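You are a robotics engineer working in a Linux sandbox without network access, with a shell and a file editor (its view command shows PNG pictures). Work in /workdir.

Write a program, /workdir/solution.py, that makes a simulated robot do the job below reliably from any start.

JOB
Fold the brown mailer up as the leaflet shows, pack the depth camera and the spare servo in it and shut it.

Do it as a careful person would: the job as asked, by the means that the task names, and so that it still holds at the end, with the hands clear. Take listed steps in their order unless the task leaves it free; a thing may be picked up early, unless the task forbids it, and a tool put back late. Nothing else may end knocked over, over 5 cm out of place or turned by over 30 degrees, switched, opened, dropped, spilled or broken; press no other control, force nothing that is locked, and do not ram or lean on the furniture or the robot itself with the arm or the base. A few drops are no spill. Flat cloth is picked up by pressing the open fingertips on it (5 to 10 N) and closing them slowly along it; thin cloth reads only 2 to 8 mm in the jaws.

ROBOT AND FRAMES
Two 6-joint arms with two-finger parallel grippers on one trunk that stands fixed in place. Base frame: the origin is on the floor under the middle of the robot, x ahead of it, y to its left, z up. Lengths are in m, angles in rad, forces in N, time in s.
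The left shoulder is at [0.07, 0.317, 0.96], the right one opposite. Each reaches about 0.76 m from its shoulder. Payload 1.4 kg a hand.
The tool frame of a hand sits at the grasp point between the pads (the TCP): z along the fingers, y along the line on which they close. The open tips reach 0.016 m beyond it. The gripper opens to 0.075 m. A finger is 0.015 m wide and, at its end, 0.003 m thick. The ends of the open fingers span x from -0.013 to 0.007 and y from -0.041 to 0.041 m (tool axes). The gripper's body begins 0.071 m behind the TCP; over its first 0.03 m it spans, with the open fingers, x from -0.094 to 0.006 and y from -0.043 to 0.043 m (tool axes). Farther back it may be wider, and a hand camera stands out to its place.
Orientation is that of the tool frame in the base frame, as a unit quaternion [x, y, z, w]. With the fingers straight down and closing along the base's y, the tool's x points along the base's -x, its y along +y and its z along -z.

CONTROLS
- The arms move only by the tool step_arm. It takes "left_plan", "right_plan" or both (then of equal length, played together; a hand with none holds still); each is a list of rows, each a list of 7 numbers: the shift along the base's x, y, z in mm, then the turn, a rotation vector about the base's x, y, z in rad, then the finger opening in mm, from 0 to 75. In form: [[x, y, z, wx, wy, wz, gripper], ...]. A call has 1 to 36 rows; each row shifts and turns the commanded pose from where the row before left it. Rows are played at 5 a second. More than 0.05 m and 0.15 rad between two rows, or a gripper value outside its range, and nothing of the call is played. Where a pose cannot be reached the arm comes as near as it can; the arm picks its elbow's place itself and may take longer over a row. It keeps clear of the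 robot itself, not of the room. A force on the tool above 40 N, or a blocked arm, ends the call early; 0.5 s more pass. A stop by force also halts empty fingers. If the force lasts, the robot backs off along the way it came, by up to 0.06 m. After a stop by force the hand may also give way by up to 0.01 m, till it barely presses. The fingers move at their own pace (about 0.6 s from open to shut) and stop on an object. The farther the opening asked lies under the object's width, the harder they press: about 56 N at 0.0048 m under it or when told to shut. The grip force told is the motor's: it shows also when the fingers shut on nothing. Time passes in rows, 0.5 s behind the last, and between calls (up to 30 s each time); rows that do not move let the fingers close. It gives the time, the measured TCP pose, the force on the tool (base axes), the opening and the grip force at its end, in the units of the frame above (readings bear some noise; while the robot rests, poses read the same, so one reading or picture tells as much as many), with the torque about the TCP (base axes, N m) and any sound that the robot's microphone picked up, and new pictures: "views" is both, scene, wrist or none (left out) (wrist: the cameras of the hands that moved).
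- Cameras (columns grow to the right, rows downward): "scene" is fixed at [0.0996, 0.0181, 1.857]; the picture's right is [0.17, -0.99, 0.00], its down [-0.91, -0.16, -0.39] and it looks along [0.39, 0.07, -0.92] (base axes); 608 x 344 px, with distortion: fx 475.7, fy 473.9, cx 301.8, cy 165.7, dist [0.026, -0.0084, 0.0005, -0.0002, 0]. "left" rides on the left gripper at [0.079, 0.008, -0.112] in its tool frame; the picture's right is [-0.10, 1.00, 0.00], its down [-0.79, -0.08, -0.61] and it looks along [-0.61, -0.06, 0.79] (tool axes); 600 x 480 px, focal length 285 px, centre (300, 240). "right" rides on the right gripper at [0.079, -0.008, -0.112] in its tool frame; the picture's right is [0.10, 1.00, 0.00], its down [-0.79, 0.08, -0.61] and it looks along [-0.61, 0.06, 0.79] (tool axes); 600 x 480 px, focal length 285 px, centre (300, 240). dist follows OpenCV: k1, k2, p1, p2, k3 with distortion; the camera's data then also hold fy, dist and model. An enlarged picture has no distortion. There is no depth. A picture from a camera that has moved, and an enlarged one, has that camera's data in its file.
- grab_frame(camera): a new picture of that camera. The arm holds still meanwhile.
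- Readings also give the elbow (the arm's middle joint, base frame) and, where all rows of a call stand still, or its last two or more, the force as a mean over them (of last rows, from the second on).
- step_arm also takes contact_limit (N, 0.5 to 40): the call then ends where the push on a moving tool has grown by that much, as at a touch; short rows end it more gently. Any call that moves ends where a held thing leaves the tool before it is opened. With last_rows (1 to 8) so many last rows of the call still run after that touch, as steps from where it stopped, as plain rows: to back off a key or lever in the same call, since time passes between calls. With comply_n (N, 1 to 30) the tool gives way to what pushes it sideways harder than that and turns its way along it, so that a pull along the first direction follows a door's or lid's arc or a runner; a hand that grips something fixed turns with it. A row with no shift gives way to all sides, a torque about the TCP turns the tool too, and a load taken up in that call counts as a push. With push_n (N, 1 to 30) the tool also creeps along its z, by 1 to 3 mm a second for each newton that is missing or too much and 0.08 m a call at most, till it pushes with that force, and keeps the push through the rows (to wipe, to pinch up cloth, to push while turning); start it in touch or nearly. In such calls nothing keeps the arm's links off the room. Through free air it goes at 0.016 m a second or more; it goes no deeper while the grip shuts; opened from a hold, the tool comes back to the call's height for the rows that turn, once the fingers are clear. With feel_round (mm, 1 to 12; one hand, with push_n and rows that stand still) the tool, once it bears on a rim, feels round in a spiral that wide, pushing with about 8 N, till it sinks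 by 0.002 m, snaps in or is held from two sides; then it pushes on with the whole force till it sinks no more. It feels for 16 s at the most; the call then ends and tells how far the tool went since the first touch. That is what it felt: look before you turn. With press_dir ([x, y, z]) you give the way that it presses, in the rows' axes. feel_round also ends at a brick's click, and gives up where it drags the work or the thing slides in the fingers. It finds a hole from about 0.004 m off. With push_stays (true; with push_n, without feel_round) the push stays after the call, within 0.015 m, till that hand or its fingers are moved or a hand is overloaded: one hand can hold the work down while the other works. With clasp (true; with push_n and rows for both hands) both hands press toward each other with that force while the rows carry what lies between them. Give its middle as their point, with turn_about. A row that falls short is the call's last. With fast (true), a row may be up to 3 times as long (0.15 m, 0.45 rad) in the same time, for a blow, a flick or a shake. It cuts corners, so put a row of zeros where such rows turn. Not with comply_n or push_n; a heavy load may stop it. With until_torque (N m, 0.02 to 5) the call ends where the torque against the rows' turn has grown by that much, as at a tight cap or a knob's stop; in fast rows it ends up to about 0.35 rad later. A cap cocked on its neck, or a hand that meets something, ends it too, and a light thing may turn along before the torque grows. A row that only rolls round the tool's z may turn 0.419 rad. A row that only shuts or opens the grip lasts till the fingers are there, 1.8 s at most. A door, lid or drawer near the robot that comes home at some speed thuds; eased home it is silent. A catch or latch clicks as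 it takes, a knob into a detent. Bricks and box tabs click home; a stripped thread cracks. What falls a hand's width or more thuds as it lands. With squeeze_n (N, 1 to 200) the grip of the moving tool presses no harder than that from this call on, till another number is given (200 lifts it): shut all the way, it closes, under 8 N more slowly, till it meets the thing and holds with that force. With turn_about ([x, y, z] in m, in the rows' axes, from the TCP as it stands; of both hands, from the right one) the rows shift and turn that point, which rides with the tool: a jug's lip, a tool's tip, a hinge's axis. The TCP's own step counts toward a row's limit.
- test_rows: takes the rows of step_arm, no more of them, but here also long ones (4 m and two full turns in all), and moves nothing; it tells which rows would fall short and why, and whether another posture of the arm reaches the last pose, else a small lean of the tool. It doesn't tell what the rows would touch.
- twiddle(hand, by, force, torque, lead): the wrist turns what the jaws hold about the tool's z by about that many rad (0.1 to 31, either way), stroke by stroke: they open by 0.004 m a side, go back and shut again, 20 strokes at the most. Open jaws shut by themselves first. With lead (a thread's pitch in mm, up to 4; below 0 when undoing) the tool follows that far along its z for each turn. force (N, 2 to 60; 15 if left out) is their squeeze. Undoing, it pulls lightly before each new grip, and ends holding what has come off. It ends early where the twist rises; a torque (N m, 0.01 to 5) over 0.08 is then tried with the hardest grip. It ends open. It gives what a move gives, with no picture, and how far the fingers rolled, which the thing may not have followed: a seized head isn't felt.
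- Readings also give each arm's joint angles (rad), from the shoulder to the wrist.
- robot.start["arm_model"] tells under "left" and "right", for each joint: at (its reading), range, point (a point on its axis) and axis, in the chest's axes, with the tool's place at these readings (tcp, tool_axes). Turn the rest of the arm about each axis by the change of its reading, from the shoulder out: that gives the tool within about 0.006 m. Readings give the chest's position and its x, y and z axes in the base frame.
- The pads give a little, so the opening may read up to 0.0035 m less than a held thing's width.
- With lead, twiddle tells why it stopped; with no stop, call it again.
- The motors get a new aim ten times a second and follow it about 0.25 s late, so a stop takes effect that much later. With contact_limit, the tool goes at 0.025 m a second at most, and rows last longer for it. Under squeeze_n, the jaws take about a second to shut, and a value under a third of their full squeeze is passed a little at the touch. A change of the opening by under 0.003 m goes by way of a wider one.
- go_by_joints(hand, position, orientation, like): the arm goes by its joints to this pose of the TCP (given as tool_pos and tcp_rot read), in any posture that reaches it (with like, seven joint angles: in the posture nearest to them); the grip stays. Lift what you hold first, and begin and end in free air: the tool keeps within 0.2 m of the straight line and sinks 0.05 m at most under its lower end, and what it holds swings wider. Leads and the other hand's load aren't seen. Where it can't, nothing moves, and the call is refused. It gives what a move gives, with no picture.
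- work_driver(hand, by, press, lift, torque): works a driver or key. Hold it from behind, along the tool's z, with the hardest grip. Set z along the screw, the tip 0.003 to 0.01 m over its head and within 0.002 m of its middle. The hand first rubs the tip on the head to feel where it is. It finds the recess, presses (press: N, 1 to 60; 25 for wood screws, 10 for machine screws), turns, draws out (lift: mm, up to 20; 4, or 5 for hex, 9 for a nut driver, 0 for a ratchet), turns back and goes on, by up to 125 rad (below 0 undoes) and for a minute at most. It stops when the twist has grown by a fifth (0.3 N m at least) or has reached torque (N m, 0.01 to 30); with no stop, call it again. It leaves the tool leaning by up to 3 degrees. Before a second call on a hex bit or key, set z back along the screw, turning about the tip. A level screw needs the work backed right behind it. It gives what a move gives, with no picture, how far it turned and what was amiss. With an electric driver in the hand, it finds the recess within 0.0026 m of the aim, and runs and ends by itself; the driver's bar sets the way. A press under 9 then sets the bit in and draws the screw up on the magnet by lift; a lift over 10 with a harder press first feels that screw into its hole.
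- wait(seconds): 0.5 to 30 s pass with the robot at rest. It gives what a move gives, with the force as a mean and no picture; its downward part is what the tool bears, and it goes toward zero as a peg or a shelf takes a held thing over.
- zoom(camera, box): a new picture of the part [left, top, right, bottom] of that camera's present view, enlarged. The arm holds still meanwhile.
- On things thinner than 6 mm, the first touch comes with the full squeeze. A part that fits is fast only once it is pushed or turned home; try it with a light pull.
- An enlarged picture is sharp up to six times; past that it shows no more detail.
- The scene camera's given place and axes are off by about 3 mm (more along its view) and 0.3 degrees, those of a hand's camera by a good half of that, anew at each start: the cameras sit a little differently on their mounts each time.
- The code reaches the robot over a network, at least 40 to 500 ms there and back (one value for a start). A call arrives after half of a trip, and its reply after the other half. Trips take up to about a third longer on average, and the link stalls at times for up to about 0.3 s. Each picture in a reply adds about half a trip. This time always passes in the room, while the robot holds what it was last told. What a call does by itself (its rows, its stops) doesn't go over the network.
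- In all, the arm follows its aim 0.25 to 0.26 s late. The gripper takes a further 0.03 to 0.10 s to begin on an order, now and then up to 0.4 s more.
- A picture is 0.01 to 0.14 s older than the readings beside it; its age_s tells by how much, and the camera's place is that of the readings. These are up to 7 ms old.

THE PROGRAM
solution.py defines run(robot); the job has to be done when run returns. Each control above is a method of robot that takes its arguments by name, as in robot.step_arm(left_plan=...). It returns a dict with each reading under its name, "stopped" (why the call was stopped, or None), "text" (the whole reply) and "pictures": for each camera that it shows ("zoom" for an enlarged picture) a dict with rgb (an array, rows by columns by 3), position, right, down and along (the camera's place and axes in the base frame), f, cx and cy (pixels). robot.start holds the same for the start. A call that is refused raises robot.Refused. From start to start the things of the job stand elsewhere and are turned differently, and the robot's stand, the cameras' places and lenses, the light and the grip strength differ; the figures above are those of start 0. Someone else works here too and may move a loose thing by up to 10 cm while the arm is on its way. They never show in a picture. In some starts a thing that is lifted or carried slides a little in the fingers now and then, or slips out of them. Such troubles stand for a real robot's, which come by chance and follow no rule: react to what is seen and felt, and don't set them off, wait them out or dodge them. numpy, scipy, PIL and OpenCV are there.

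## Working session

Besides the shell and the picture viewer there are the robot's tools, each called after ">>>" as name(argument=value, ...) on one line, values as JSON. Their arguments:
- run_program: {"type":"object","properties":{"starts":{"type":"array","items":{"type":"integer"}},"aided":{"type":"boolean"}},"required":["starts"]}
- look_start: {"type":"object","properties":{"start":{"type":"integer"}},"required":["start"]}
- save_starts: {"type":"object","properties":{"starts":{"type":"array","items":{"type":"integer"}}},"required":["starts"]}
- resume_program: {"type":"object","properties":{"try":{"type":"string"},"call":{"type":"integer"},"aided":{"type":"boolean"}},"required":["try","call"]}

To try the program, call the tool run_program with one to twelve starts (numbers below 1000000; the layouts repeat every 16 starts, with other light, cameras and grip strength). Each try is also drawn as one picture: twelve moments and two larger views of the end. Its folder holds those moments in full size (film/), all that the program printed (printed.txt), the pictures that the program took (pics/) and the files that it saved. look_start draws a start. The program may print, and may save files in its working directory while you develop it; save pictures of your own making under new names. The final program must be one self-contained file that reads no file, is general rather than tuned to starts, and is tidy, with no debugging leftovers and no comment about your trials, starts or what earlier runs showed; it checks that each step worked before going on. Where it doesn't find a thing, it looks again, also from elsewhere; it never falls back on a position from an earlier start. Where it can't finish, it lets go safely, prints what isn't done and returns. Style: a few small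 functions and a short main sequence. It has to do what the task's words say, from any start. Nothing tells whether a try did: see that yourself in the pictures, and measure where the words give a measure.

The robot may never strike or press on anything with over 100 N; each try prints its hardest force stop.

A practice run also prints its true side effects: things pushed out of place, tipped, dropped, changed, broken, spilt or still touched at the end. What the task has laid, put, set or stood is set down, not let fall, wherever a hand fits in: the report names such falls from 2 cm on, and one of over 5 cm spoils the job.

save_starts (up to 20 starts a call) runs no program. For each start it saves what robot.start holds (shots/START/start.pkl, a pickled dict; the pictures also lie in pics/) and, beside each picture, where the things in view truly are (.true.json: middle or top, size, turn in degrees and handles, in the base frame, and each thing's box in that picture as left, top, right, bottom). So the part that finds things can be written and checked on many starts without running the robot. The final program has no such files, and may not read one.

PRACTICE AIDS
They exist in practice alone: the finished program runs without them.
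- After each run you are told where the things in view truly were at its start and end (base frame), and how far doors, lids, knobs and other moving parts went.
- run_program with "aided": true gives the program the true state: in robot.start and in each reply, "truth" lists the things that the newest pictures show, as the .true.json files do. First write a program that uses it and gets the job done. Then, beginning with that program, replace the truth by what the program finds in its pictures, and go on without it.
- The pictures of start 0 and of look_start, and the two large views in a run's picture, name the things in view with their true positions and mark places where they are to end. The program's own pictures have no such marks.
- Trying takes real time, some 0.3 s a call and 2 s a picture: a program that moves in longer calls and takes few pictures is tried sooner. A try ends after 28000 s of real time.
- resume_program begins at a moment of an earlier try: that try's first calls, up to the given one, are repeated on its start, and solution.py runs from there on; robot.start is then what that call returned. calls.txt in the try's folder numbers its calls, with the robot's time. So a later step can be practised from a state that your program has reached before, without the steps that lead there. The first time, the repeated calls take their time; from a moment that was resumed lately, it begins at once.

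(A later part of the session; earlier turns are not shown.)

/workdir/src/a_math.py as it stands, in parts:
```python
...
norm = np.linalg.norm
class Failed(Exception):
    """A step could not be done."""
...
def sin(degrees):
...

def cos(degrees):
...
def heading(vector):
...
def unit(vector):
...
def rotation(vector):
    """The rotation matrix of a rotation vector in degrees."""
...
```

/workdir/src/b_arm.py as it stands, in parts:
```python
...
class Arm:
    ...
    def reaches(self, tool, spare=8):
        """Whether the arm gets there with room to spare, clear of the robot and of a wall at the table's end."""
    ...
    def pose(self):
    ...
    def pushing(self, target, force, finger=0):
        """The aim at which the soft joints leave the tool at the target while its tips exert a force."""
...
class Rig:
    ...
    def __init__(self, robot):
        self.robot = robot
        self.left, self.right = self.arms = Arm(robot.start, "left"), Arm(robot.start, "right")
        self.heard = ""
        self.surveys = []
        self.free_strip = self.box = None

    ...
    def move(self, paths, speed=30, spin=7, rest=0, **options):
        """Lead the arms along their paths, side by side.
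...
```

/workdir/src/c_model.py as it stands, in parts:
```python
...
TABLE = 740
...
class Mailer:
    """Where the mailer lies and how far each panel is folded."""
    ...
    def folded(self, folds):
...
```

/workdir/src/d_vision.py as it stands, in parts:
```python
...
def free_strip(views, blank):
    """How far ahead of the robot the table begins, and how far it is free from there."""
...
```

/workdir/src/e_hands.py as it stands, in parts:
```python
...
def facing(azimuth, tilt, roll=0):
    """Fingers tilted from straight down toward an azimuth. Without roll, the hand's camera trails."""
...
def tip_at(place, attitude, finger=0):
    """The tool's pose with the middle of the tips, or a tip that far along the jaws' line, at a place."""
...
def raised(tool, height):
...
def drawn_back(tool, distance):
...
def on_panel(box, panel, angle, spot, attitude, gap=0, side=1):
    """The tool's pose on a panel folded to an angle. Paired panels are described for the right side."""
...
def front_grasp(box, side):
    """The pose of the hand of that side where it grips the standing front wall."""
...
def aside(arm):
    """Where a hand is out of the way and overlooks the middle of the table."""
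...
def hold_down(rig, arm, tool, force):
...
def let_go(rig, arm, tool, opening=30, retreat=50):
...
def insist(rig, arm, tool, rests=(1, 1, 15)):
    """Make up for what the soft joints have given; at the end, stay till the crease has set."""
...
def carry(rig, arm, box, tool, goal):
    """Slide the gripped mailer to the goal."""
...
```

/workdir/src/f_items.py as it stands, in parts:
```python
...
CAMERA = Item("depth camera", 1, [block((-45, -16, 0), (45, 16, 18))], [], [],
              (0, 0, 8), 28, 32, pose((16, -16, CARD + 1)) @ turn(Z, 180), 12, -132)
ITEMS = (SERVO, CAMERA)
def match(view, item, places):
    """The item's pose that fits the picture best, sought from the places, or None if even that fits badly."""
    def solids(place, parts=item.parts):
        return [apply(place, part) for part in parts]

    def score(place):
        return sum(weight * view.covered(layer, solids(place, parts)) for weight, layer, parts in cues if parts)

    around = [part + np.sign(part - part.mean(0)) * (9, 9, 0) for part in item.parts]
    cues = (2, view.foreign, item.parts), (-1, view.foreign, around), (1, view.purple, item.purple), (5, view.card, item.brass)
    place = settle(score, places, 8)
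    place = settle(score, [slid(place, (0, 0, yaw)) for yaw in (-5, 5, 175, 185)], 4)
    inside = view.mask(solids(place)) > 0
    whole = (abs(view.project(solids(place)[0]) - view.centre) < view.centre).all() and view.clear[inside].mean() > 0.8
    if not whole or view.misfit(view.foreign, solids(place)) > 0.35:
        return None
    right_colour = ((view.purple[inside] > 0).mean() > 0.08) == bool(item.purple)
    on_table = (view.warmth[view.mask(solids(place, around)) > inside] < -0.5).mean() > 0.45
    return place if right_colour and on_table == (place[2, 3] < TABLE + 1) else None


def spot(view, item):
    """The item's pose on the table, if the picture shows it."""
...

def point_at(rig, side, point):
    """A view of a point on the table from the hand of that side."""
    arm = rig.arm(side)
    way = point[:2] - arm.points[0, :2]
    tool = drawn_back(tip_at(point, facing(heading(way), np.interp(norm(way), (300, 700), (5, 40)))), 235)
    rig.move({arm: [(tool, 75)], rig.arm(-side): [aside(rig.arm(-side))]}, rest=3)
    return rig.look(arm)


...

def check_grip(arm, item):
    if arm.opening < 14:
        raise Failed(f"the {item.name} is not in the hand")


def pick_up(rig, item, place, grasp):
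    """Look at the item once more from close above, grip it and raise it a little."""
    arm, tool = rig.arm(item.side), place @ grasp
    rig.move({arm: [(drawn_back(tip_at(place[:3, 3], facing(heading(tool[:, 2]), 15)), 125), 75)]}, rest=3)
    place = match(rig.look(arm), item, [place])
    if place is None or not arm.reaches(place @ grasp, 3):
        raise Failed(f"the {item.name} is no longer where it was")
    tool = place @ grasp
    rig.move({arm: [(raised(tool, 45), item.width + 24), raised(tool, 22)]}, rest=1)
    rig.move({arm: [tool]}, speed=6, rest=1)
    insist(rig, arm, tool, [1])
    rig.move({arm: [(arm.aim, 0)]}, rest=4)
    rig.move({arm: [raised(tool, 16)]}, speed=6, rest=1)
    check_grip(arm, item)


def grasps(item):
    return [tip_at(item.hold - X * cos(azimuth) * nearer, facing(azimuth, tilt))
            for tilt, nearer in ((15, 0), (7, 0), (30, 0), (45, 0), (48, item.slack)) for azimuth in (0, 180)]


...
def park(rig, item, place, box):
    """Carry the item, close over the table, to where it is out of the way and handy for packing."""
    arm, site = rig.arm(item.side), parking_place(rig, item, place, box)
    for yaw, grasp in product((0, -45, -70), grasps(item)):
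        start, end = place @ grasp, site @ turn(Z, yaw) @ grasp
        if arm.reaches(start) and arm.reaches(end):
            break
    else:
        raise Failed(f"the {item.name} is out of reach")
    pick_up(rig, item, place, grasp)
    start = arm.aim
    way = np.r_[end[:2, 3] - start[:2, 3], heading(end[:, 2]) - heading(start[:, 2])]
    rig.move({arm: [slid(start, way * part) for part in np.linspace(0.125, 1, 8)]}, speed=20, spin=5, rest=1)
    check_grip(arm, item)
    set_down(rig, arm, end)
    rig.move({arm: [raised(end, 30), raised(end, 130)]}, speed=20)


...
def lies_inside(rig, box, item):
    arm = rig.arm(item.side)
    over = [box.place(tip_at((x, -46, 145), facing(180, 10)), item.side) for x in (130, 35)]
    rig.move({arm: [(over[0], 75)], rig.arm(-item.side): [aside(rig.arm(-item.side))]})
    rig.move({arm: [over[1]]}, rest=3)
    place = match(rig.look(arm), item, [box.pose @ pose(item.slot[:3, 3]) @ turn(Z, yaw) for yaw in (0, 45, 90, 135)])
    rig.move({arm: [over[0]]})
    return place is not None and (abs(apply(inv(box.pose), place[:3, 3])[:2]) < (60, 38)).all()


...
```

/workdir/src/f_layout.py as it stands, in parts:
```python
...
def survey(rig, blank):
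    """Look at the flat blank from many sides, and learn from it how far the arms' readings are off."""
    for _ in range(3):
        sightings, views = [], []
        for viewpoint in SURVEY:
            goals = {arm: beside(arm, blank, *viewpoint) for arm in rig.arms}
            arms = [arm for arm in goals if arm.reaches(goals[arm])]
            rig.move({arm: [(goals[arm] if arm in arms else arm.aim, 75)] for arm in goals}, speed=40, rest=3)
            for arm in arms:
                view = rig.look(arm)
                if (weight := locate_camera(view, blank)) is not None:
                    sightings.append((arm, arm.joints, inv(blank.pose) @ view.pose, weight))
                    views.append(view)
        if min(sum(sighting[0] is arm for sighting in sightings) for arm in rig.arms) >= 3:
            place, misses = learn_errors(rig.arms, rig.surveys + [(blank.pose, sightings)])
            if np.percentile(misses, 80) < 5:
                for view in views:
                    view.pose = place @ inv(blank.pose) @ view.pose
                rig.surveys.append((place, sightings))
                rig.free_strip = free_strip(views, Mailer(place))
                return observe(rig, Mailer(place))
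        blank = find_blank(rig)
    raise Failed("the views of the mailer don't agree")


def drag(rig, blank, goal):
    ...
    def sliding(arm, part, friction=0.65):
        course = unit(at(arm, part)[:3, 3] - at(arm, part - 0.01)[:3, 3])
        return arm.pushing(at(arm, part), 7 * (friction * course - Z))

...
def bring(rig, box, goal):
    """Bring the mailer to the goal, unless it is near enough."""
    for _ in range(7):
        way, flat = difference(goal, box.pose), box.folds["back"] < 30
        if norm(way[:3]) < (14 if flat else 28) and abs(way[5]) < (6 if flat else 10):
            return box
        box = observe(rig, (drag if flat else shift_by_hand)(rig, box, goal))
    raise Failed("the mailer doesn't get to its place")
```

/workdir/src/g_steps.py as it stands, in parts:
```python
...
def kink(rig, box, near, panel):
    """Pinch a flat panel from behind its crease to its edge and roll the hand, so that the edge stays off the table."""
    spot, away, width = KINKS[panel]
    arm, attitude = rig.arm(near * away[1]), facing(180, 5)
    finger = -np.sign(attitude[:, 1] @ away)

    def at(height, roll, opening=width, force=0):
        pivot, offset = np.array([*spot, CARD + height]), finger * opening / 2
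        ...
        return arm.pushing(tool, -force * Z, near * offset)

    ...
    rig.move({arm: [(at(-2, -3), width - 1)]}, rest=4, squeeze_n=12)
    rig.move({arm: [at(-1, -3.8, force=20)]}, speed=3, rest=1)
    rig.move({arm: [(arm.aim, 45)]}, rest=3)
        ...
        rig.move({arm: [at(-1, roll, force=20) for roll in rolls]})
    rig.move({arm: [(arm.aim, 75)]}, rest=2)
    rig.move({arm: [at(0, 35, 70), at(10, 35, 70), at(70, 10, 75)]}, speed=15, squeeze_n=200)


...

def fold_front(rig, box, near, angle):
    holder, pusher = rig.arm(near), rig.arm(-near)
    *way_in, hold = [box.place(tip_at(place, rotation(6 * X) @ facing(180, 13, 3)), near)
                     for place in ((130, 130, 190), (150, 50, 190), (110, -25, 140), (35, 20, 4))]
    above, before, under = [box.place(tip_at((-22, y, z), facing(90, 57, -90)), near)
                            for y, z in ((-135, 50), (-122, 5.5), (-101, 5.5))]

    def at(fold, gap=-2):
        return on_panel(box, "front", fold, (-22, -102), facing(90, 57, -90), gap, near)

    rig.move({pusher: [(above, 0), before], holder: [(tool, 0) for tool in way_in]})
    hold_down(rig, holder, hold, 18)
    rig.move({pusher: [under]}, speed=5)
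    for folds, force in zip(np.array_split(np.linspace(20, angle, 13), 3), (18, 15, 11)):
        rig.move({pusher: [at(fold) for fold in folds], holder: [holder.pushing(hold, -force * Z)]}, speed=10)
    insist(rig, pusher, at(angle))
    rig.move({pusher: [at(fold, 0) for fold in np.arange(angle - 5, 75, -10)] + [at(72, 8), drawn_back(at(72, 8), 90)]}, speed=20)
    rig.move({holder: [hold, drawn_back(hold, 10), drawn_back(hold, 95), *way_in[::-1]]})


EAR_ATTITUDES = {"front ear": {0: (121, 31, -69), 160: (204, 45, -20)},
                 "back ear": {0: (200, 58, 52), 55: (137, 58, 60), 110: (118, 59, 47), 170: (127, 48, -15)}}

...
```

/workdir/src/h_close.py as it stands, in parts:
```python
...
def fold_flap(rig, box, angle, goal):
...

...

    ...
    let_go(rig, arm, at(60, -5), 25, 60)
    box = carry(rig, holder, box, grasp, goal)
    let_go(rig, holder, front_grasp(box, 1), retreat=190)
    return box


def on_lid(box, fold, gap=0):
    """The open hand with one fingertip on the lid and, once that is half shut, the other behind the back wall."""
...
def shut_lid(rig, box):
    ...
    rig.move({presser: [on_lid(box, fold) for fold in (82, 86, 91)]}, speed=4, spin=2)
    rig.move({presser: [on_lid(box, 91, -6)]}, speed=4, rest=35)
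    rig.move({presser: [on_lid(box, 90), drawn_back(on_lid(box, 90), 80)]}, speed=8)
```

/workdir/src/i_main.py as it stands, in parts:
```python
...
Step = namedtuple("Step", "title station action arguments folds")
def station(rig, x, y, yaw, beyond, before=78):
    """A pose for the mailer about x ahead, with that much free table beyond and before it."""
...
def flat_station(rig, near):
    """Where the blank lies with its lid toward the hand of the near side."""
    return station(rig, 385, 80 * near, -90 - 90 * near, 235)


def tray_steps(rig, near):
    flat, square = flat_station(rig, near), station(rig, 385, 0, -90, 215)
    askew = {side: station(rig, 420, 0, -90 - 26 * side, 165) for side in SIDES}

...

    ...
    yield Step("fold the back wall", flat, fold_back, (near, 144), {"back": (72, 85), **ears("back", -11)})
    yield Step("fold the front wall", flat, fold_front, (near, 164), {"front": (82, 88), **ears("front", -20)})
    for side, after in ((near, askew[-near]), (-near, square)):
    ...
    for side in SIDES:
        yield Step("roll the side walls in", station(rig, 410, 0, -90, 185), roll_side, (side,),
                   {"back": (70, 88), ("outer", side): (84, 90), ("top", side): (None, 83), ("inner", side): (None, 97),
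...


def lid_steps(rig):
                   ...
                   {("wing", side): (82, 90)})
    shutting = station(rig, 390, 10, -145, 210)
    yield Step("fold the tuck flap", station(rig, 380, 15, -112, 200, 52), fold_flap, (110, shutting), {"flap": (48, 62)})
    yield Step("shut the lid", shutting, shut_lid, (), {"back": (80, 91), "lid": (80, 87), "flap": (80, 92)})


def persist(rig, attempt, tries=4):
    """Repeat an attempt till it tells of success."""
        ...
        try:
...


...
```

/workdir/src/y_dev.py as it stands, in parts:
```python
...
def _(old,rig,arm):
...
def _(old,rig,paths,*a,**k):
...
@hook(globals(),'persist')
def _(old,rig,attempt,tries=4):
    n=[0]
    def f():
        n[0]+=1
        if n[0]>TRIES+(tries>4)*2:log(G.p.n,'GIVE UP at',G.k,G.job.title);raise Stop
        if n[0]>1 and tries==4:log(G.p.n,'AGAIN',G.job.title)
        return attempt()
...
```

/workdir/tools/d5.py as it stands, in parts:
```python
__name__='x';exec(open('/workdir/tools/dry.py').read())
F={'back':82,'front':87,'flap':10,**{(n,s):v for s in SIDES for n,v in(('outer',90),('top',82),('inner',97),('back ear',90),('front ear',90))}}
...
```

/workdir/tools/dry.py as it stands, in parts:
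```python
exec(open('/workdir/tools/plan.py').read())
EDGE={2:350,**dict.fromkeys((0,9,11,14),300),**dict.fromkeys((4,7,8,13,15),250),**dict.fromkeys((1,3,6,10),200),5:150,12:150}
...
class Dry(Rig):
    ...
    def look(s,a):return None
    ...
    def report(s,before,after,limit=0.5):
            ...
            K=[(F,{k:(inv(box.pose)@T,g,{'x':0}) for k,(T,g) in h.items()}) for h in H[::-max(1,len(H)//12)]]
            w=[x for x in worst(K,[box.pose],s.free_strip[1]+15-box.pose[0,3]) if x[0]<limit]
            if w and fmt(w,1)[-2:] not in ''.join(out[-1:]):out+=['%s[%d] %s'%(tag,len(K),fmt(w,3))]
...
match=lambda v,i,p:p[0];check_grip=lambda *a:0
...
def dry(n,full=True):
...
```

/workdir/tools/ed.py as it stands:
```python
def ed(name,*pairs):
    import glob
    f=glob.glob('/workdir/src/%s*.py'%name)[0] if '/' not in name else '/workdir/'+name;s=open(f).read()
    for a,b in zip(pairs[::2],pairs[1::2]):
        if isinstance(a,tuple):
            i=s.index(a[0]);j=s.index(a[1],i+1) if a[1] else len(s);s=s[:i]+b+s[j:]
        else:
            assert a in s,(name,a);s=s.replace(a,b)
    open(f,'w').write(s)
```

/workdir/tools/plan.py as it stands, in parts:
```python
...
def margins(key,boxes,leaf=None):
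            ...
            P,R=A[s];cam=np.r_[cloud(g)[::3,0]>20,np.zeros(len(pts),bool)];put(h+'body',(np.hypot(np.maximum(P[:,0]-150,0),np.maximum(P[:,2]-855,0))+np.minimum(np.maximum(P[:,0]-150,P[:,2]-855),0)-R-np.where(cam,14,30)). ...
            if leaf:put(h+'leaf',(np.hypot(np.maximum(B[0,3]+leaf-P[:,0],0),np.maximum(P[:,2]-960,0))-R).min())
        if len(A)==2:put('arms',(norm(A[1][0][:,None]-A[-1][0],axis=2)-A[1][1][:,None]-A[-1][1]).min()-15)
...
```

View /workdir/runs/056_start14/film.png

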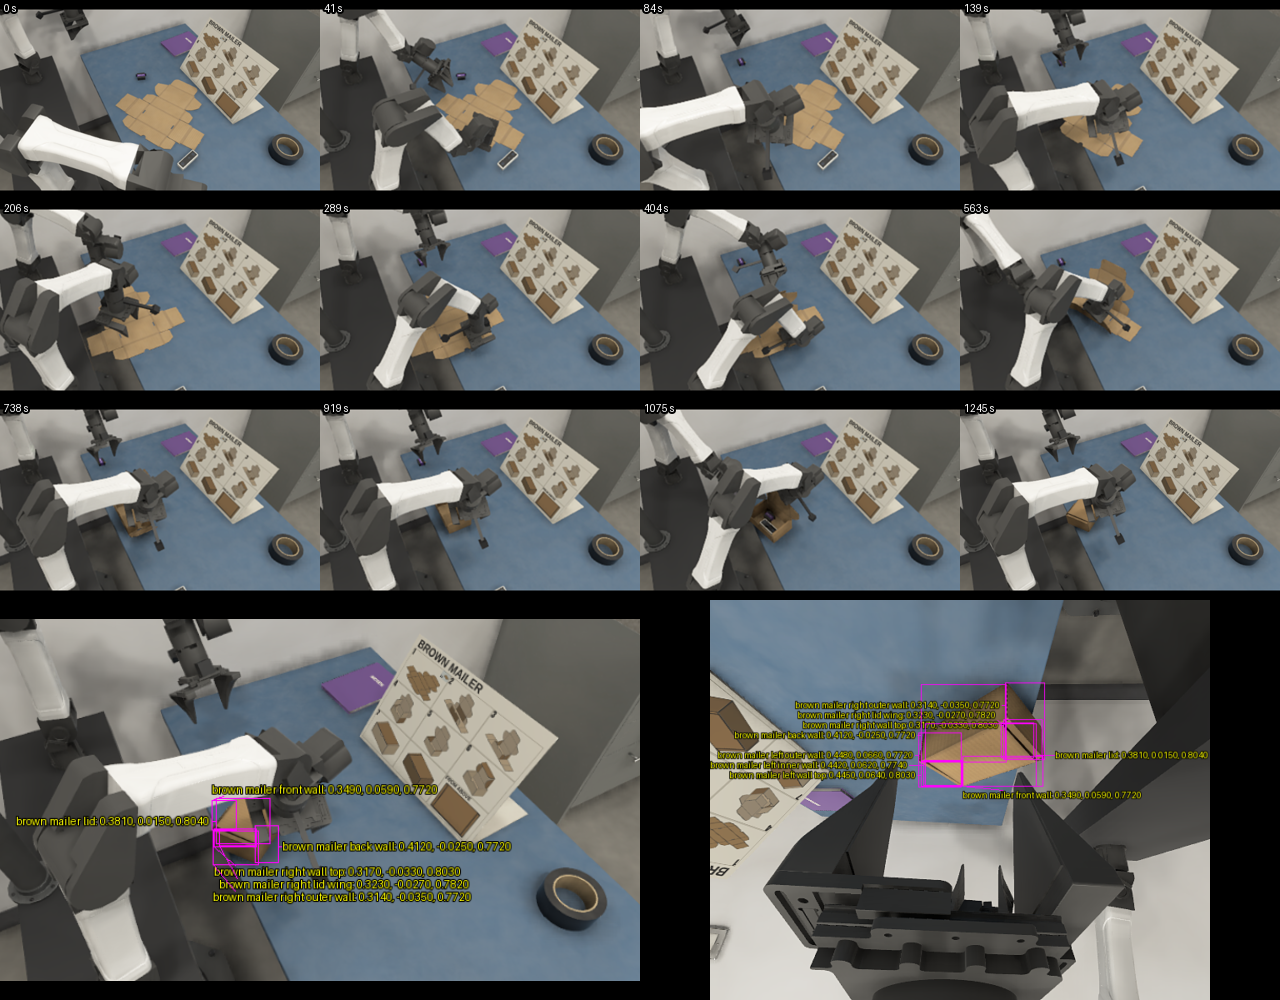

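```bash
cd /workdir && cat > /tmp/e1.py <<'EOF'
import sys;sys.path.insert(0,'tools')
from ed import ed
ed('g_steps',
('    rig.move({arm: [at(-1, -3.8, force=20)]}','    rig.move({arm: [(arm.aim, 75)]}, rest=2)'),
'''    rig.move({arm: [at(-1, -3.5 + min(box.folds[panel] / 3, 2), force=16)]}, speed=3, rest=1)
    rig.move({arm: [(arm.aim, 45)] * 4 + [at(-1, roll, force=17) for roll in (-1, 1, 4, 8, 12, 16, 20, 25, 30, 35)]}, rest=2)
''',
('def fold_front','EAR_ATTITUDES'),
'''def fold_front(rig, box, near, angle):
    holder, pusher, outward = rig.arm(near), rig.arm(-near), np.clip(368 - box.pose[0, 3], 0, 25)
    *way_in, hold = [box.place(tip_at(place - outward * X, rotation(6 * X) @ facing(180, 13, 3)), near)
                     for place in ((130, 130, 190), (150, 50, 190), (110, -25, 140), (35, 20, 4))]
    above, before, under = [box.place(tip_at((-22 - outward, y, z), facing(90, 57, -90)), near)
                            for y, z in ((-135, 50), (-122, 5.5), (-101, 5.5))]

    def at(fold, gap=-2):
        return on_panel(box, "front", fold, (-22 - outward, -102), facing(90, 57, -90), gap, near)

    rig.move({pusher: [(above, 0), before], holder: [(tool, 0) for tool in way_in]})
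    hold_down(rig, holder, hold, 17)
    rig.move({pusher: [under]}, speed=5)
    rig.move({pusher: [at(fold) for fold in np.linspace(20, 138, 11)]}, speed=10, rest=10)
    rig.move({holder: [hold, drawn_back(hold, 10), drawn_back(hold, 95)]}, speed=15)
    rig.move({pusher: [pusher.pushing(at(angle), -6 * Z)]}, speed=4)
    insist(rig, pusher, at(angle))
    rig.move({pusher: [at(fold, 0) for fold in np.arange(angle - 5, 75, -10)] + [at(72, 8), drawn_back(at(72, 8), 90)]}, speed=20)
    rig.move({holder: way_in[::-1]})


''')
ed('f_items',
('def point_at','def check_grip'),
'''def point_at(rig, side, point, distance=235, azimuth=None):
    """A view of a point on the table from the hand of that side. Far points aren't seen from close by."""
    arm = rig.arm(side)
    way = point[:2] - arm.points[0, :2]
    attitude = facing(heading(way) if azimuth is None else azimuth, np.interp(norm(way), (300, 700), (8, 40)))
    tool = drawn_back(tip_at(point, attitude), np.interp(norm(way), (450, 700), (distance, 235)))
    rig.move({arm: [(tool, 75)], rig.arm(-side): [aside(rig.arm(-side))]}, rest=3)
    return rig.look(arm)


def find(rig, item):
    for x, y in ((420, 350), (400, 180), (600, 330), (580, 130), (520, 430), (300, 400), (720, 300), (330, 60)):
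        place = spot(point_at(rig, item.side, np.array([x, -item.side * y, TABLE])), item)
        if place is not None and (place := match(point_at(rig, item.side, place[:3, 3], 125), item, [place])) is not None:
            return place
    raise Failed(f"the {item.name} is nowhere to be seen")


''',
('    arm, tool = rig.arm(item.side), place @ grasp\n    rig.move({arm: [(drawn_back(tip_at(place[:3, 3]','    rig.move({arm: [(raised(tool, 45)'),
'''    arm = rig.arm(item.side)
    seen = match(point_at(rig, item.side, place[:3, 3], 125, heading(place @ grasp[:, 2])), item, [place])
    if seen is None or seen[:, 0] @ place[:, 0] < cos(30) or not arm.reaches(seen @ grasp, 3):
        raise Failed(f"the {item.name} is no longer where it was")
    tool = seen @ grasp
''',
'product((0, -45, -70), grasps(item))','product((0, -15, -30, -45, -52, -59, -66), grasps(item))',
'((15, 0), (7, 0), (30, 0), (45, 0), (48, item.slack))','((15, 0), (7, 0), (30, 0), (45, 0), (51, item.slack))',
'(0, 0, 8), 28, 32','(0, 0, 8), 30, 32',
'for yaw in (-5, 5, 175, 185)]','for yaw in ((-5, 5, 175, 185) if item.purple else (-5, 5))]')
ed('f_layout','return arm.pushing(at(arm, part), 7 * (friction * course - Z))',
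'''outward = max(0, course @ unit((middle + spots[arm] - arm.points[0]) * (1, 1, 0)))
        return arm.pushing(at(arm, part), 7 * (friction * (course - 0.65 * outward * Z) - Z))''',
'for _ in range(7):\n        way, flat','for _ in range(10):\n        way, flat',
'''                rig.free_strip = free_strip(views, Mailer(place))
''','''                near, far = free_strip(views, Mailer(place))
                rig.free_strip = max(near, rig.free_strip[0]), far
''')
ed('b_arm','self.free_strip = self.box = None','self.free_strip = (0, 0)\n        self.box = None')
ed('h_close','''    rig.move({presser: [on_lid(box, 91, -6)]}, speed=4, rest=35)
''','''    insist(rig, presser, on_lid(box, 91, -3), (1, 30))
''','''    box = carry(rig, holder, box, grasp, goal)
    let_go(rig, holder, front_grasp(box, 1), retreat=190)
''','''    box = box.folded({"front": 88})
    box = carry(rig, holder, box, front_grasp(box, 1), goal)
    let_go(rig, holder, front_grasp(box, 1), retreat=190)
''')
ed('i_main','-90 - 90 * near, 235)','-90 - 90 * near, 222)','station(rig, 385, 0, -90, 215)','station(rig, 385, 0, -90, 185)','-90 - 26 * side, 165)','-90 - 26 * side, 148)',
'Step("roll the side walls in", station(rig, 410, 0, -90, 185)','Step("roll the side walls in", station(rig, 410, 0, -90, 160)',
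'station(rig, 390, 10, -145, 210)','station(rig, 390, 10, -145, 180, 100)','-112, 200, 52','-112, 190, 52','fold_front, (near, 164)','fold_front, (near, 154)','def persist(rig, attempt, tries=4)','def persist(rig, attempt, tries=5)')
ed('y_dev','def _(old,rig,attempt,tries=4)','def _(old,rig,attempt,tries=5)','(tries>4)*2','(tries>5)*2','tries==4','tries==5')
ed('tools/plan.py',"np.hypot(np.maximum(B[0,3]+leaf-P[:,0],0),np.maximum(P[:,2]-960,0))-R","np.maximum((B[0,3]+leaf-P[:,0])*cos(25)+(P[:,2]-740)*sin(25),P[:,2]-960)-R")
ed('tools/dry.py','s.free_strip[1]+15-','s.free_strip[1]-5-')
EOF
python3 /tmp/e1.py && grep -h strip runs/05[56]*/log.txt | tr '\n' ';'; python3 tools/dry.py 5f 2f
```

```text
  strip 300 720;  strip 280 720;  strip 190 640;  strip 255 705;  strip 355 755;  strip 250 710;  strip 150 570;  strip 200 665;  strip 200 665;  strip 300 755;  strip 195 640;  strip 190 640;  strip 315 755;  strip 275 755;  strip 260 700;  strip 255 695;  strip 355 755;  strip 250 710;  strip 245 705;  strip 150 570;  strip 150 565;  strip 300 755;  strip 265 755;layout 5
   depth camera pack:161[16] Rbase@10=-5
   he tuck flap fold_flap:46[11] arms@8=0
layout 2
   e mailer out find_blank:46[10] Lbase@4=-1
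   e front wall fold_front:66[20] Rreach@0=-1
   e side walls take:96[9] Lreach@4=-3
   he tuck flap fold_flap:46[11] arms@8=0
   he tuck flap carry:117[16] arms@0=-2
   he tuck flap carry:118[1] arms@0=0
   he tuck flap let_go:104[10] arms@9=-1
```

```bash
cd /workdir && python3 tools/build.py 17 3
```

```text
(no output)
```

>>> run_program(starts=[17,18,3,20,21,7,8,12,29,31], aided=true)

```text
start 17: the program ran to its end; ended at 1403 s after 551 calls; force stops 0; side effects: none; picture: runs/057_start17/film.png
truly, at the start (base frame, m): brown mailer middle [0.402, 0.067, 0.741], turned 5.0 degrees; depth camera middle [0.382, -0.235, 0.749], turned -89.0 degrees; brown mailer inside top [0.401, 0.071, 0.743], turned 5.0 degrees; spare servo middle [0.397, 0.369, 0.75], turned 148.0 degrees; brown mailer left front ear middle [0.307, -0.022, 0.741], turned to -0.0 degrees (shut 90.0, open 0.0); brown mailer left wall top middle [0.254, 0.054, 0.741], turned to -0.0 degrees (shut 90.0, open 0.0); brown mailer left outer wall middle [0.288, 0.057, 0.741], turned to -0.0 degrees (shut 90.0, open 0.0); brown mailer left inner wall middle [0.222, 0.051, 0.741], turned to -0.0 degrees (shut 90.0, open 0.0); brown mailer front wall middle [0.409, -0.014, 0.741], turned to 0.0 degrees (shut 90.0, open 0.0); brown mailer left back ear middle [0.292, 0.138, 0.741], turned to 0.0 degrees (shut 90.0, open 0.0); brown mailer left lid wing middle [0.293, 0.22, 0.741], turned to 0.0 degrees (shut 90.0, open 0.0); brown mailer back wall middle [0.394, 0.149, 0.741], turned to -0.0 degrees (shut 90.0, open 0.0); brown mailer lid middle [0.387, 0.229, 0.741], turned to -0.0 degrees (shut 90.0, open 0.0); brown mailer tuck flap middle [0.38, 0.305, 0.741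], turned to -0.0 degrees (shut 90.0, open 0.0); brown mailer right front ear middle [0.511, -0.003, 0.741], turned to -0.0 degrees (shut 90.0, open 0.0); brown mailer right lid wing middle [0.481, 0.238, 0.741], turned to 0.0 degrees (shut 90.0, open 0.0)
truly, at the end (base frame, m): brown mailer left wall top middle [0.466, 0.068, 0.803], turned to 81.4 degrees (shut 90.0, open 0.0); brown mailer left front ear middle [0.448, 0.092, 0.772], turned to 89.4 degrees (shut 90.0, open 0.0); brown mailer right wall top middle [0.337, -0.028, 0.803], turned to 82.1 degrees (shut 90.0, open 0.0); brown mailer front wall middle [0.37, 0.062, 0.772], turned to 87.1 degrees (shut 90.0, open 0.0); brown mailer tuck flap middle [0.372, 0.059, 0.773], turned to 89.0 degrees (shut 90.0, open 0.0); brown mailer left lid wing middle [0.46, 0.062, 0.779], turned to 89.0 degrees (shut 90.0, open 0.0); brown mailer left inner wall middle [0.463, 0.065, 0.774], turned to 97.9 degrees (shut 90.0, open 0.0); brown mailer left outer wall middle [0.468, 0.07, 0.772], turned to 89.6 degrees (shut 90.0, open 0.0); brown mailer right lid wing middle [0.344, -0.024, 0.779], turned to 89.0 degrees (shut 90.0, open 0.0); brown mailer back wall middle [0.432, -0.021, 0.772], turned to 91.3 degrees (shut 90.0, open 0.0); brown mailer lid middle [0.402, 0.02, 0.801], turned to 90.5 degrees (shut 90.0, open 0.0); brown mailer right outer wall middle [0.334, -0.03, 0.772], turned to 89.6 degrees (shut 90.0, open 0.0); brown mailer right inner wall middle [0.34, -0.026, 0.774], turned to 97.1 degrees (shut 90.0, open 0.0); duct tape middle [0.765, -0.3, 0.764], turned -90.0 degrees; leaflet middle [0.764, 0.031, 0.873], turned -91.0 degrees
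truly, parts that move: brown mailer left front ear turns from 90 (shut) to 0 (open) degrees: -0 at the start, -13.1 to 166.3 on the way, 89.4 at the end; brown mailer left wall top turns from 90 (shut) to 0 (open) degrees: -0 at the start, -0 to 95.9 on the way, 81.4 at the end; brown mailer left outer wall turns from 90 (shut) to 0 (open) degrees: -0 at the start, -0 to 91 on the way, 89.6 at the end; brown mailer left inner wall turns from 90 (shut) to 0 (open) degrees: -0 at the start, -0 to 111.1 on the way, 97.9 at the end; brown mailer front wall turns from 90 (shut) to 0 (open) degrees: 0 at the start, 0 to 142.8 on the way, 87.1 at the end; brown mailer left back ear turns from 90 (shut) to 0 (open) degrees: 0 at the start, -9.8 to 158.9 on the way, 89.5 at the end; brown mailer left lid wing turns from 90 (shut) to 0 (open) degrees: 0 at the start, -0.4 to 149.9 on the way, 89 at the end; brown mailer back wall turns from 90 (shut) to 0 (open) degrees: -0 at the start, -0.1 to 141 on the way, 91.3 at the end
The mailer is folded, packed and shut.

start 18: the program ran to its end; ended at 1200 s after 527 calls; force stops 1, the hardest at 41 N; side effects: none; picture: runs/057_start18/film.png
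truly, at the start (base frame, m): brown mailer middle [0.5, 0.041, 0.741], turned -155.0 degrees; depth camera middle [0.718, -0.337, 0.749], turned -6.0 degrees; brown mailer inside top [0.502, 0.037, 0.743], turned -155.0 degrees; spare servo middle [0.423, 0.268, 0.75], turned 74.0 degrees; brown mailer right front ear middle [0.373, 0.07, 0.741], turned to -0.0 degrees (shut 90.0, open 0.0); brown mailer right wall top middle [0.366, -0.022, 0.741], turned to -0.0 degrees (shut 90.0, open 0.0); brown mailer right outer wall middle [0.397, -0.007, 0.741], turned to -0.0 degrees (shut 90.0, open 0.0); brown mailer right inner wall middle [0.337, -0.036, 0.741], turned to -0.0 degrees (shut 90.0, open 0.0); brown mailer front wall middle [0.466, 0.115, 0.741], turned to 0.0 degrees (shut 90.0, open 0.0); brown mailer right back ear middle [0.442, -0.075, 0.741], turned to 0.0 degrees (shut 90.0, open 0.0); brown mailer left front ear middle [0.559, 0.157, 0.741], turned to -0.0 degrees (shut 90.0, open 0.0); brown mailer back wall middle [0.535, -0.033, 0.741], turned to -0.0 degrees (shut 90.0, open 0.0); brown mailer left outer wall middle [0.604, 0.089, 0.741], turned to -0.0 degrees (shut 90.0, open 0.0); brown mailer right lid wing middle [0.484, -0.146, 0.741], turned to 0.0 degrees (shut 90.0, open 0.0); brown mailer left wall top middle [0.634, 0.104, 0.741], turned to -0.0 degrees (shut 90.0, open 0.0); brown mailer left back ear middle [0.627, 0.012, 0.741], turned to 0.0 degrees (shut 90.0, open 0.0)
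truly, at the end (base frame, m): brown mailer middle [0.454, 0.135, 0.741], turned -113.0 degrees; depth camera middle [0.413, 0.12, 0.752], turned 68.0 degrees; brown mailer inside top [0.458, 0.133, 0.743], turned -113.0 degrees; spare servo middle [0.463, 0.148, 0.753], turned -112.0 degrees; brown mailer right lid wing middle [0.46, 0.055, 0.854], turned to 90.3 degrees (shut 90.0, open 0.0); brown mailer right wall top middle [0.424, 0.061, 0.802], turned to 93.8 degrees (shut 90.0, open 0.0); brown mailer right outer wall middle [0.422, 0.057, 0.772], turned to 89.6 degrees (shut 90.0, open 0.0); brown mailer right inner wall middle [0.425, 0.064, 0.772], turned to 85.5 degrees (shut 90.0, open 0.0); brown mailer tuck flap middle [0.508, 0.112, 0.929], turned to 10.0 degrees (shut 90.0, open 0.0); brown mailer lid middle [0.508, 0.112, 0.852], turned to 0.0 degrees (shut 90.0, open 0.0); brown mailer front wall middle [0.407, 0.154, 0.772], turned to 91.2 degrees (shut 90.0, open 0.0); brown mailer left lid wing middle [0.515, 0.187, 0.854], turned to 90.1 degrees (shut 90.0, open 0.0); brown mailer left wall top middle [0.485, 0.209, 0.803], turned to 81.7 degrees (shut 90.0, open 0.0); brown mailer back wall middle [0.504, 0.114, 0.772], turned to 86.5 degrees (shut 90.0, open 0.0); brown mailer left front ear middle [0.459, 0.219, 0.77], turned to 89.5 degrees (shut 90.0, open 0.0); brown mailer left inner wall middle [0.484, 0.205, 0.774], turned to 97.6 degrees (shut 90.0, open 0.0)
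truly, parts that move: brown mailer right front ear turns from 90 (shut) to 0 (open) degrees: -0 at the start, -12 to 169.1 on the way, 89.7 at the end; brown mailer right wall top turns from 90 (shut) to 0 (open) degrees: -0 at the start, -0 to 95 on the way, 93.8 at the end; brown mailer right outer wall turns from 90 (shut) to 0 (open) degrees: -0 at the start, -1.8 to 91.8 on the way, 89.6 at the end; brown mailer right inner wall turns from 90 (shut) to 0 (open) degrees: -0 at the start, -0 to 111.6 on the way, 85.5 at the end; brown mailer front wall turns from 90 (shut) to 0 (open) degrees: 0 at the start, 0 to 142.2 on the way, 91.2 at the end; brown mailer right back ear turns from 90 (shut) to 0 (open) degrees: 0 at the start, -9 to 158.8 on the way, 89.5 at the end; brown mailer left front ear turns from 90 (shut) to 0 (open) degrees: -0 at the start, -12 to 165 on the way, 89.5 at the end; brown mailer back wall turns from 90 (shut) to 0 (open) degrees: -0 at the start, -0.1 to 140.6 on the way, 86.5 at the end

start 3: the program ran to its end; ended at 1263 s after 533 calls; force stops 0; side effects: none; picture: runs/057_start3/film.png
truly, at the start (base frame, m): brown mailer middle [0.424, 0.081, 0.741], turned 9.0 degrees; depth camera middle [0.332, -0.115, 0.749], turned -72.0 degrees; brown mailer inside top [0.423, 0.085, 0.743], turned 9.0 degrees; spare servo middle [0.449, 0.442, 0.75], turned -131.0 degrees; brown mailer tuck flap middle [0.385, 0.317, 0.741], turned to -0.0 degrees (shut 90.0, open 0.0); brown mailer left lid wing middle [0.305, 0.226, 0.741], turned to 0.0 degrees (shut 90.0, open 0.0); brown mailer lid middle [0.398, 0.241, 0.741], turned to -0.0 degrees (shut 90.0, open 0.0); brown mailer left front ear middle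 [0.336, -0.015, 0.741], turned to -0.0 degrees (shut 90.0, open 0.0)
truly, at the end (base frame, m): brown mailer middle [0.42, 0.009, 0.741], turned -143.0 degrees; brown mailer right wall top middle [0.356, -0.039, 0.803], turned to 88.4 degrees (shut 90.0, open 0.0); brown mailer left wall top middle [0.484, 0.058, 0.803], turned to 79.8 degrees (shut 90.0, open 0.0); brown mailer left front ear middle [0.466, 0.081, 0.771], turned to 89.5 degrees (shut 90.0, open 0.0); brown mailer front wall middle [0.388, 0.051, 0.772], turned to 89.1 degrees (shut 90.0, open 0.0); brown mailer right lid wing middle [0.363, -0.035, 0.778], turned to 91.0 degrees (shut 90.0, open 0.0); brown mailer tuck flap middle [0.39, 0.048, 0.771], turned to 88.5 degrees (shut 90.0, open 0.0); brown mailer back wall middle [0.45, -0.031, 0.772], turned to 91.3 degrees (shut 90.0, open 0.0); brown mailer right outer wall middle [0.353, -0.041, 0.772], turned to 89.5 degrees (shut 90.0, open 0.0); brown mailer left lid wing middle [0.478, 0.052, 0.778], turned to 89.0 degrees (shut 90.0, open 0.0); brown mailer right inner wall middle [0.359, -0.037, 0.773], turned to 90.9 degrees (shut 90.0, open 0.0); brown mailer left inner wall middle [0.481, 0.055, 0.774], turned to 99.4 degrees (shut 90.0, open 0.0); brown mailer left outer wall middle [0.486, 0.06, 0.772], turned to 89.6 degrees (shut 90.0, open 0.0); brown mailer lid middle [0.42, 0.009, 0.8], turned to 91.1 degrees (shut 90.0, open 0.0); leaflet middle [0.749, 0.13, 0.873], turned -90.0 degrees; duct tape middle [0.765, -0.25, 0.764], turned -90.0 degrees
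truly, parts that move: brown mailer tuck flap turns from 90 (shut) to 0 (open) degrees: -0 at the start, -0 to 112.3 on the way, 88.5 at the end; brown mailer left lid wing turns from 90 (shut) to 0 (open) degrees: 0 at the start, -0.2 to 150.9 on the way, 89 at the end; brown mailer lid turns from 90 (shut) to 0 (open) degrees: -0 at the start, -16.4 to 91.1 on the way, 91.1 at the end; brown mailer left front ear turns from 90 (shut) to 0 (open) degrees: -0 at the start, -8.1 to 167 on the way, 89.5 at the end; brown mailer left back ear turns from 90 (shut) to 0 (open) degrees: 0 at the start, -9.7 to 159.6 on the way, 89.5 at the end; brown mailer back wall turns from 90 (shut) to 0 (open) degrees: -0 at the start, -0.1 to 140.9 on the way, 91.3 at the end; brown mailer right lid wing turns from 90 (shut) to 0 (open) degrees: 0 at the start, -0.4 to 156.2 on the way, 91 at the end; brown mailer left outer wall turns from 90 (shut) to 0 (open) degrees: -0 at the start, -0 to 90.9 on the way, 89.6 at the end
The mailer is folded, packed and shut.

start 20: the program ran to its end; ended at 346 s after 176 calls; force stops 0; side effects: none; picture: runs/057_start20/film.png
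truly, at the start (base frame, m): brown mailer middle [0.427, -0.009, 0.741], turned -68.0 degrees; depth camera middle [0.409, -0.364, 0.749], turned -140.0 degrees; brown mailer inside top [0.43, -0.008, 0.743], turned -68.0 degrees; spare servo middle [0.498, 0.174, 0.75], turned 75.0 degrees; brown mailer right front ear middle [0.39, -0.134, 0.741], turned to -0.0 degrees (shut 90.0, open 0.0); brown mailer right wall top middle [0.482, -0.146, 0.741], turned to -0.0 degrees (shut 90.0, open 0.0); brown mailer right inner wall middle [0.494, -0.177, 0.741], turned to -0.0 degrees (shut 90.0, open 0.0); brown mailer right outer wall middle [0.469, -0.115, 0.741], turned to -0.0 degrees (shut 90.0, open 0.0); brown mailer front wall middle [0.351, -0.04, 0.741], turned to 0.0 degrees (shut 90.0, open 0.0); brown mailer right back ear middle [0.54, -0.074, 0.741], turned to 0.0 degrees (shut 90.0, open 0.0); brown mailer left front ear middle [0.314, 0.056, 0.741], turned to -0.0 degrees (shut 90.0, open 0.0); brown mailer back wall middle [0.503, 0.021, 0.741], turned to -0.0 degrees (shut 90.0, open 0.0); brown mailer left outer wall middle [0.384, 0.097, 0.741], turned to -0.0 degrees (shut 90.0, open 0.0); brown mailer left inner wall middle [0.359, 0.159, 0.741], turned to -0.0 degrees (shut 90.0, open 0.0); brown mailer right lid wing middle [0.613, -0.036, 0.741], turned to 0.0 degrees (shut 90.0, open 0.0); brown mailer left wall top middle [0.371, 0.128, 0.741], turned to -0.0 degrees (shut 90.0, open 0.0)
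truly, at the end (base frame, m): brown mailer middle [0.392, -0.056, 0.742], turned 0.0 degrees; depth camera middle [0.383, -0.403, 0.749], turned 180.0 degrees; brown mailer inside top [0.392, -0.052, 0.743], turned 0.0 degrees; spare servo middle [0.38, 0.401, 0.75], turned -143.0 degrees; brown mailer front wall middle [0.391, -0.136, 0.752], turned to 21.1 degrees (shut 90.0, open 0.0); brown mailer right front ear middle [0.494, -0.135, 0.752], turned to 0.1 degrees (shut 90.0, open 0.0); brown mailer right outer wall middle [0.506, -0.057, 0.742], turned to 0.0 degrees (shut 90.0, open 0.0); brown mailer left front ear middle [0.289, -0.134, 0.752], turned to 0.6 degrees (shut 90.0, open 0.0); brown mailer back wall middle [0.392, 0.026, 0.742], turned to 0.0 degrees (shut 90.0, open 0.0); brown mailer left outer wall middle [0.278, -0.056, 0.742], turned to 0.0 degrees (shut 90.0, open 0.0); brown mailer right wall top middle [0.54, -0.057, 0.742], turned to -0.0 degrees (shut 90.0, open 0.0); brown mailer right back ear middle [0.495, 0.024, 0.742], turned to 0.5 degrees (shut 90.0, open 0.0); brown mailer left wall top middle [0.244, -0.055, 0.742], turned to -0.1 degrees (shut 90.0, open 0.0); brown mailer left back ear middle [0.29, 0.025, 0.742], turned to 0.6 degrees (shut 90.0, open 0.0); brown mailer right inner wall middle [0.573, -0.057, 0.742], turned to 0.0 degrees (shut 90.0, open 0.0); brown mailer tuck flap middle [0.393, 0.183, 0.742], turned to 0.6 degrees (shut 90.0, open 0.0)
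truly, parts that move: brown mailer right front ear turns from 90 (shut) to 0 (open) degrees: -0 at the start, -0 to 0.1 on the way, 0.1 at the end; brown mailer right wall top turns from 90 (shut) to 0 (open) degrees: -0 at the start, -0 to -0 on the way, -0 at the end; brown mailer right inner wall turns from 90 (shut) to 0 (open) degrees: -0 at the start, -0 to -0 on the way, 0 at the end; brown mailer right outer wall turns from 90 (shut) to 0 (open) degrees: -0 at the start, -0 to 0.4 on the way, 0 at the end; brown mailer front wall turns from 90 (shut) to 0 (open) degrees: 0 at the start, 0 to 47.3 on the way, 21.1 at the end; brown mailer right back ear turns from 90 (shut) to 0 (open) degrees: 0 at the start, 0 to 0.5 on the way, 0.5 at the end; brown mailer left front ear turns from 90 (shut) to 0 (open) degrees: -0 at the start, -0 to 0.6 on the way, 0.6 at the end; brown mailer back wall turns from 90 (shut) to 0 (open) degrees: -0 at the start, -1.4 to -0 on the way, 0 at the end

start 21: the program ran to its end; ended at 1283 s after 584 calls; force stops 2, the hardest at 40 N; side effects: none; picture: runs/057_start21/film.png
truly, at the start (base frame, m): brown mailer middle [0.327, 0.03, 0.741], turned -72.0 degrees; depth camera middle [0.385, -0.248, 0.749], turned 157.0 degrees; brown mailer inside top [0.33, 0.031, 0.743], turned -72.0 degrees; spare servo middle [0.373, 0.349, 0.75], turned 43.0 degrees; brown mailer right front ear middle [0.283, -0.093, 0.741], turned to -0.0 degrees (shut 90.0, open 0.0); brown mailer left inner wall middle [0.269, 0.202, 0.741], turned to -0.0 degrees (shut 90.0, open 0.0); brown mailer front wall middle [0.249, 0.004, 0.741], turned to 0.0 degrees (shut 90.0, open 0.0); brown mailer left wall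 top middle [0.28, 0.17, 0.741], turned to -0.0 degrees (shut 90.0, open 0.0); brown mailer right outer wall middle [0.363, -0.078, 0.741], turned to -0.0 degrees (shut 90.0, open 0.0); brown mailer left back ear middle [0.371, 0.153, 0.741], turned to 0.0 degrees (shut 90.0, open 0.0); brown mailer left outer wall middle [0.291, 0.138, 0.741], turned to -0.0 degrees (shut 90.0, open 0.0); brown mailer right wall top middle [0.374, -0.11, 0.741], turned to -0.0 degrees (shut 90.0, open 0.0); brown mailer right inner wall middle [0.384, -0.141, 0.741], turned to -0.0 degrees (shut 90.0, open 0.0); brown mailer left lid wing middle [0.451, 0.171, 0.741], turned to 0.0 degrees (shut 90.0, open 0.0); brown mailer left front ear middle [0.218, 0.102, 0.741], turned to -0.0 degrees (shut 90.0, open 0.0); brown mailer right back ear middle [0.436, -0.042, 0.741], turned to 0.0 degrees (shut 90.0, open 0.0)
truly, at the end (base frame, m): brown mailer middle [0.428, 0.112, 0.741], turned -108.0 degrees; depth camera middle [0.397, 0.093, 0.752], turned -109.0 degrees; spare servo middle [0.451, 0.124, 0.753], turned -110.0 degrees; brown mailer right lid wing middle [0.436, 0.032, 0.853], turned to 88.5 degrees (shut 90.0, open 0.0); brown mailer right wall top middle [0.403, 0.035, 0.802], turned to 91.2 degrees (shut 90.0, open 0.0); brown mailer right front ear middle [0.375, 0.045, 0.771], turned to 89.8 degrees (shut 90.0, open 0.0); brown mailer right outer wall middle [0.402, 0.032, 0.772], turned to 89.6 degrees (shut 90.0, open 0.0); brown mailer right inner wall middle [0.404, 0.039, 0.773], turned to 88.1 degrees (shut 90.0, open 0.0); brown mailer right back ear middle [0.431, 0.026, 0.771], turned to 89.6 degrees (shut 90.0, open 0.0); brown mailer tuck flap middle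 [0.478, 0.095, 0.929], turned to 10.2 degrees (shut 90.0, open 0.0); brown mailer left lid wing middle [0.481, 0.17, 0.853], turned to 89.7 degrees (shut 90.0, open 0.0); brown mailer lid middle [0.48, 0.094, 0.852], turned to 0.0 degrees (shut 90.0, open 0.0); brown mailer front wall middle [0.379, 0.128, 0.772], turned to 89.1 degrees (shut 90.0, open 0.0); brown mailer left wall top middle [0.453, 0.188, 0.803], turned to 81.8 degrees (shut 90.0, open 0.0); brown mailer left front ear middle [0.425, 0.197, 0.771], turned to 89.4 degrees (shut 90.0, open 0.0); brown mailer left inner wall middle [0.452, 0.184, 0.774], turned to 97.4 degrees (shut 90.0, open 0.0)
truly, parts that move: brown mailer right front ear turns from 90 (shut) to 0 (open) degrees: -0 at the start, -14.3 to 171.3 on the way, 89.8 at the end; brown mailer left inner wall turns from 90 (shut) to 0 (open) degrees: -0 at the start, -0 to 111.9 on the way, 97.4 at the end; brown mailer front wall turns from 90 (shut) to 0 (open) degrees: 0 at the start, 0 to 143.4 on the way, 89.1 at the end; brown mailer left wall top turns from 90 (shut) to 0 (open) degrees: -0 at the start, -0 to 90.5 on the way, 81.8 at the end; brown mailer right outer wall turns from 90 (shut) to 0 (open) degrees: -0 at the start, -0 to 91.6 on the way, 89.6 at the end; brown mailer left back ear turns from 90 (shut) to 0 (open) degrees: 0 at the start, -11.2 to 159.6 on the way, 89.4 at the end; brown mailer left outer wall turns from 90 (shut) to 0 (open) degrees: -0 at the start, -0 to 90.9 on the way, 89.6 at the end; brown mailer right wall top turns from 90 (shut) to 0 (open) degrees: -0 at the start, -0.1 to 94.5 on the way, 91.2 at the end

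start 7: the program ran to its end; ended at 1339 s after 571 calls; force stops 1, the hardest at 46 N; side effects: none; picture: runs/057_start7/film.png
truly, at the start (base frame, m): brown mailer middle [0.373, 0.109, 0.741], turned -85.0 degrees; depth camera middle [0.331, -0.229, 0.749], turned -71.0 degrees; brown mailer inside top [0.377, 0.11, 0.743], turned -85.0 degrees; spare servo middle [0.356, 0.376, 0.75], turned 146.0 degrees; brown mailer right inner wall middle [0.389, -0.071, 0.741], turned to -0.0 degrees (shut 90.0, open 0.0); brown mailer right wall top middle [0.386, -0.038, 0.741], turned to -0.0 degrees (shut 90.0, open 0.0); brown mailer right front ear middle [0.302, 0.0, 0.741], turned to -0.0 degrees (shut 90.0, open 0.0); brown mailer right outer wall middle [0.383, -0.004, 0.741], turned to -0.0 degrees (shut 90.0, open 0.0); brown mailer left wall top middle [0.36, 0.257, 0.741], turned to -0.0 degrees (shut 90.0, open 0.0); brown mailer left inner wall middle [0.357, 0.289, 0.741], turned to -0.0 degrees (shut 90.0, open 0.0); brown mailer left outer wall middle [0.363, 0.223, 0.741], turned to -0.0 degrees (shut 90.0, open 0.0); brown mailer right back ear middle [0.462, 0.014, 0.741], turned to 0.0 degrees (shut 90.0, open 0.0); brown mailer left front ear middle [0.284, 0.204, 0.741], turned to -0.0 degrees (shut 90.0, open 0.0); brown mailer front wall middle [0.292, 0.102, 0.741], turned to 0.0 degrees (shut 90.0, open 0.0); brown mailer left back ear middle [0.444, 0.219, 0.741], turned to 0.0 degrees (shut 90.0, open 0.0); brown mailer back wall middle [0.455, 0.117, 0.741], turned to -0.0 degrees (shut 90.0, open 0.0)
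truly, at the end (base frame, m): brown mailer middle [0.447, 0.096, 0.741], turned -152.0 degrees; depth camera middle [0.421, 0.096, 0.752], turned 30.0 degrees; spare servo middle [0.482, 0.086, 0.753], turned -151.0 degrees; brown mailer right lid wing middle [0.392, 0.046, 0.847], turned to 90.1 degrees (shut 90.0, open 0.0); brown mailer right wall top middle [0.376, 0.059, 0.803], turned to 78.0 degrees (shut 90.0, open 0.0); brown mailer right outer wall middle [0.373, 0.057, 0.772], turned to 89.7 degrees (shut 90.0, open 0.0); brown mailer right inner wall middle [0.379, 0.061, 0.774], turned to 101.2 degrees (shut 90.0, open 0.0); brown mailer tuck flap middle [0.449, 0.093, 0.904], turned to 69.9 degrees (shut 90.0, open 0.0); brown mailer lid middle [0.466, 0.06, 0.851], turned to 10.3 degrees (shut 90.0, open 0.0); brown mailer front wall middle [0.422, 0.143, 0.772], turned to 87.7 degrees (shut 90.0, open 0.0); brown mailer back wall middle [0.47, 0.051, 0.772], turned to 91.1 degrees (shut 90.0, open 0.0); brown mailer left lid wing middle [0.523, 0.115, 0.847], turned to 79.7 degrees (shut 90.0, open 0.0); brown mailer left wall top middle [0.518, 0.133, 0.803], turned to 79.6 degrees (shut 90.0, open 0.0); brown mailer left inner wall middle [0.515, 0.131, 0.774], turned to 99.6 degrees (shut 90.0, open 0.0); brown mailer left front ear middle [0.504, 0.16, 0.771], turned to 89.5 degrees (shut 90.0, open 0.0); brown mailer left outer wall middle [0.521, 0.135, 0.772], turned to 89.6 degrees (shut 90.0, open 0.0)
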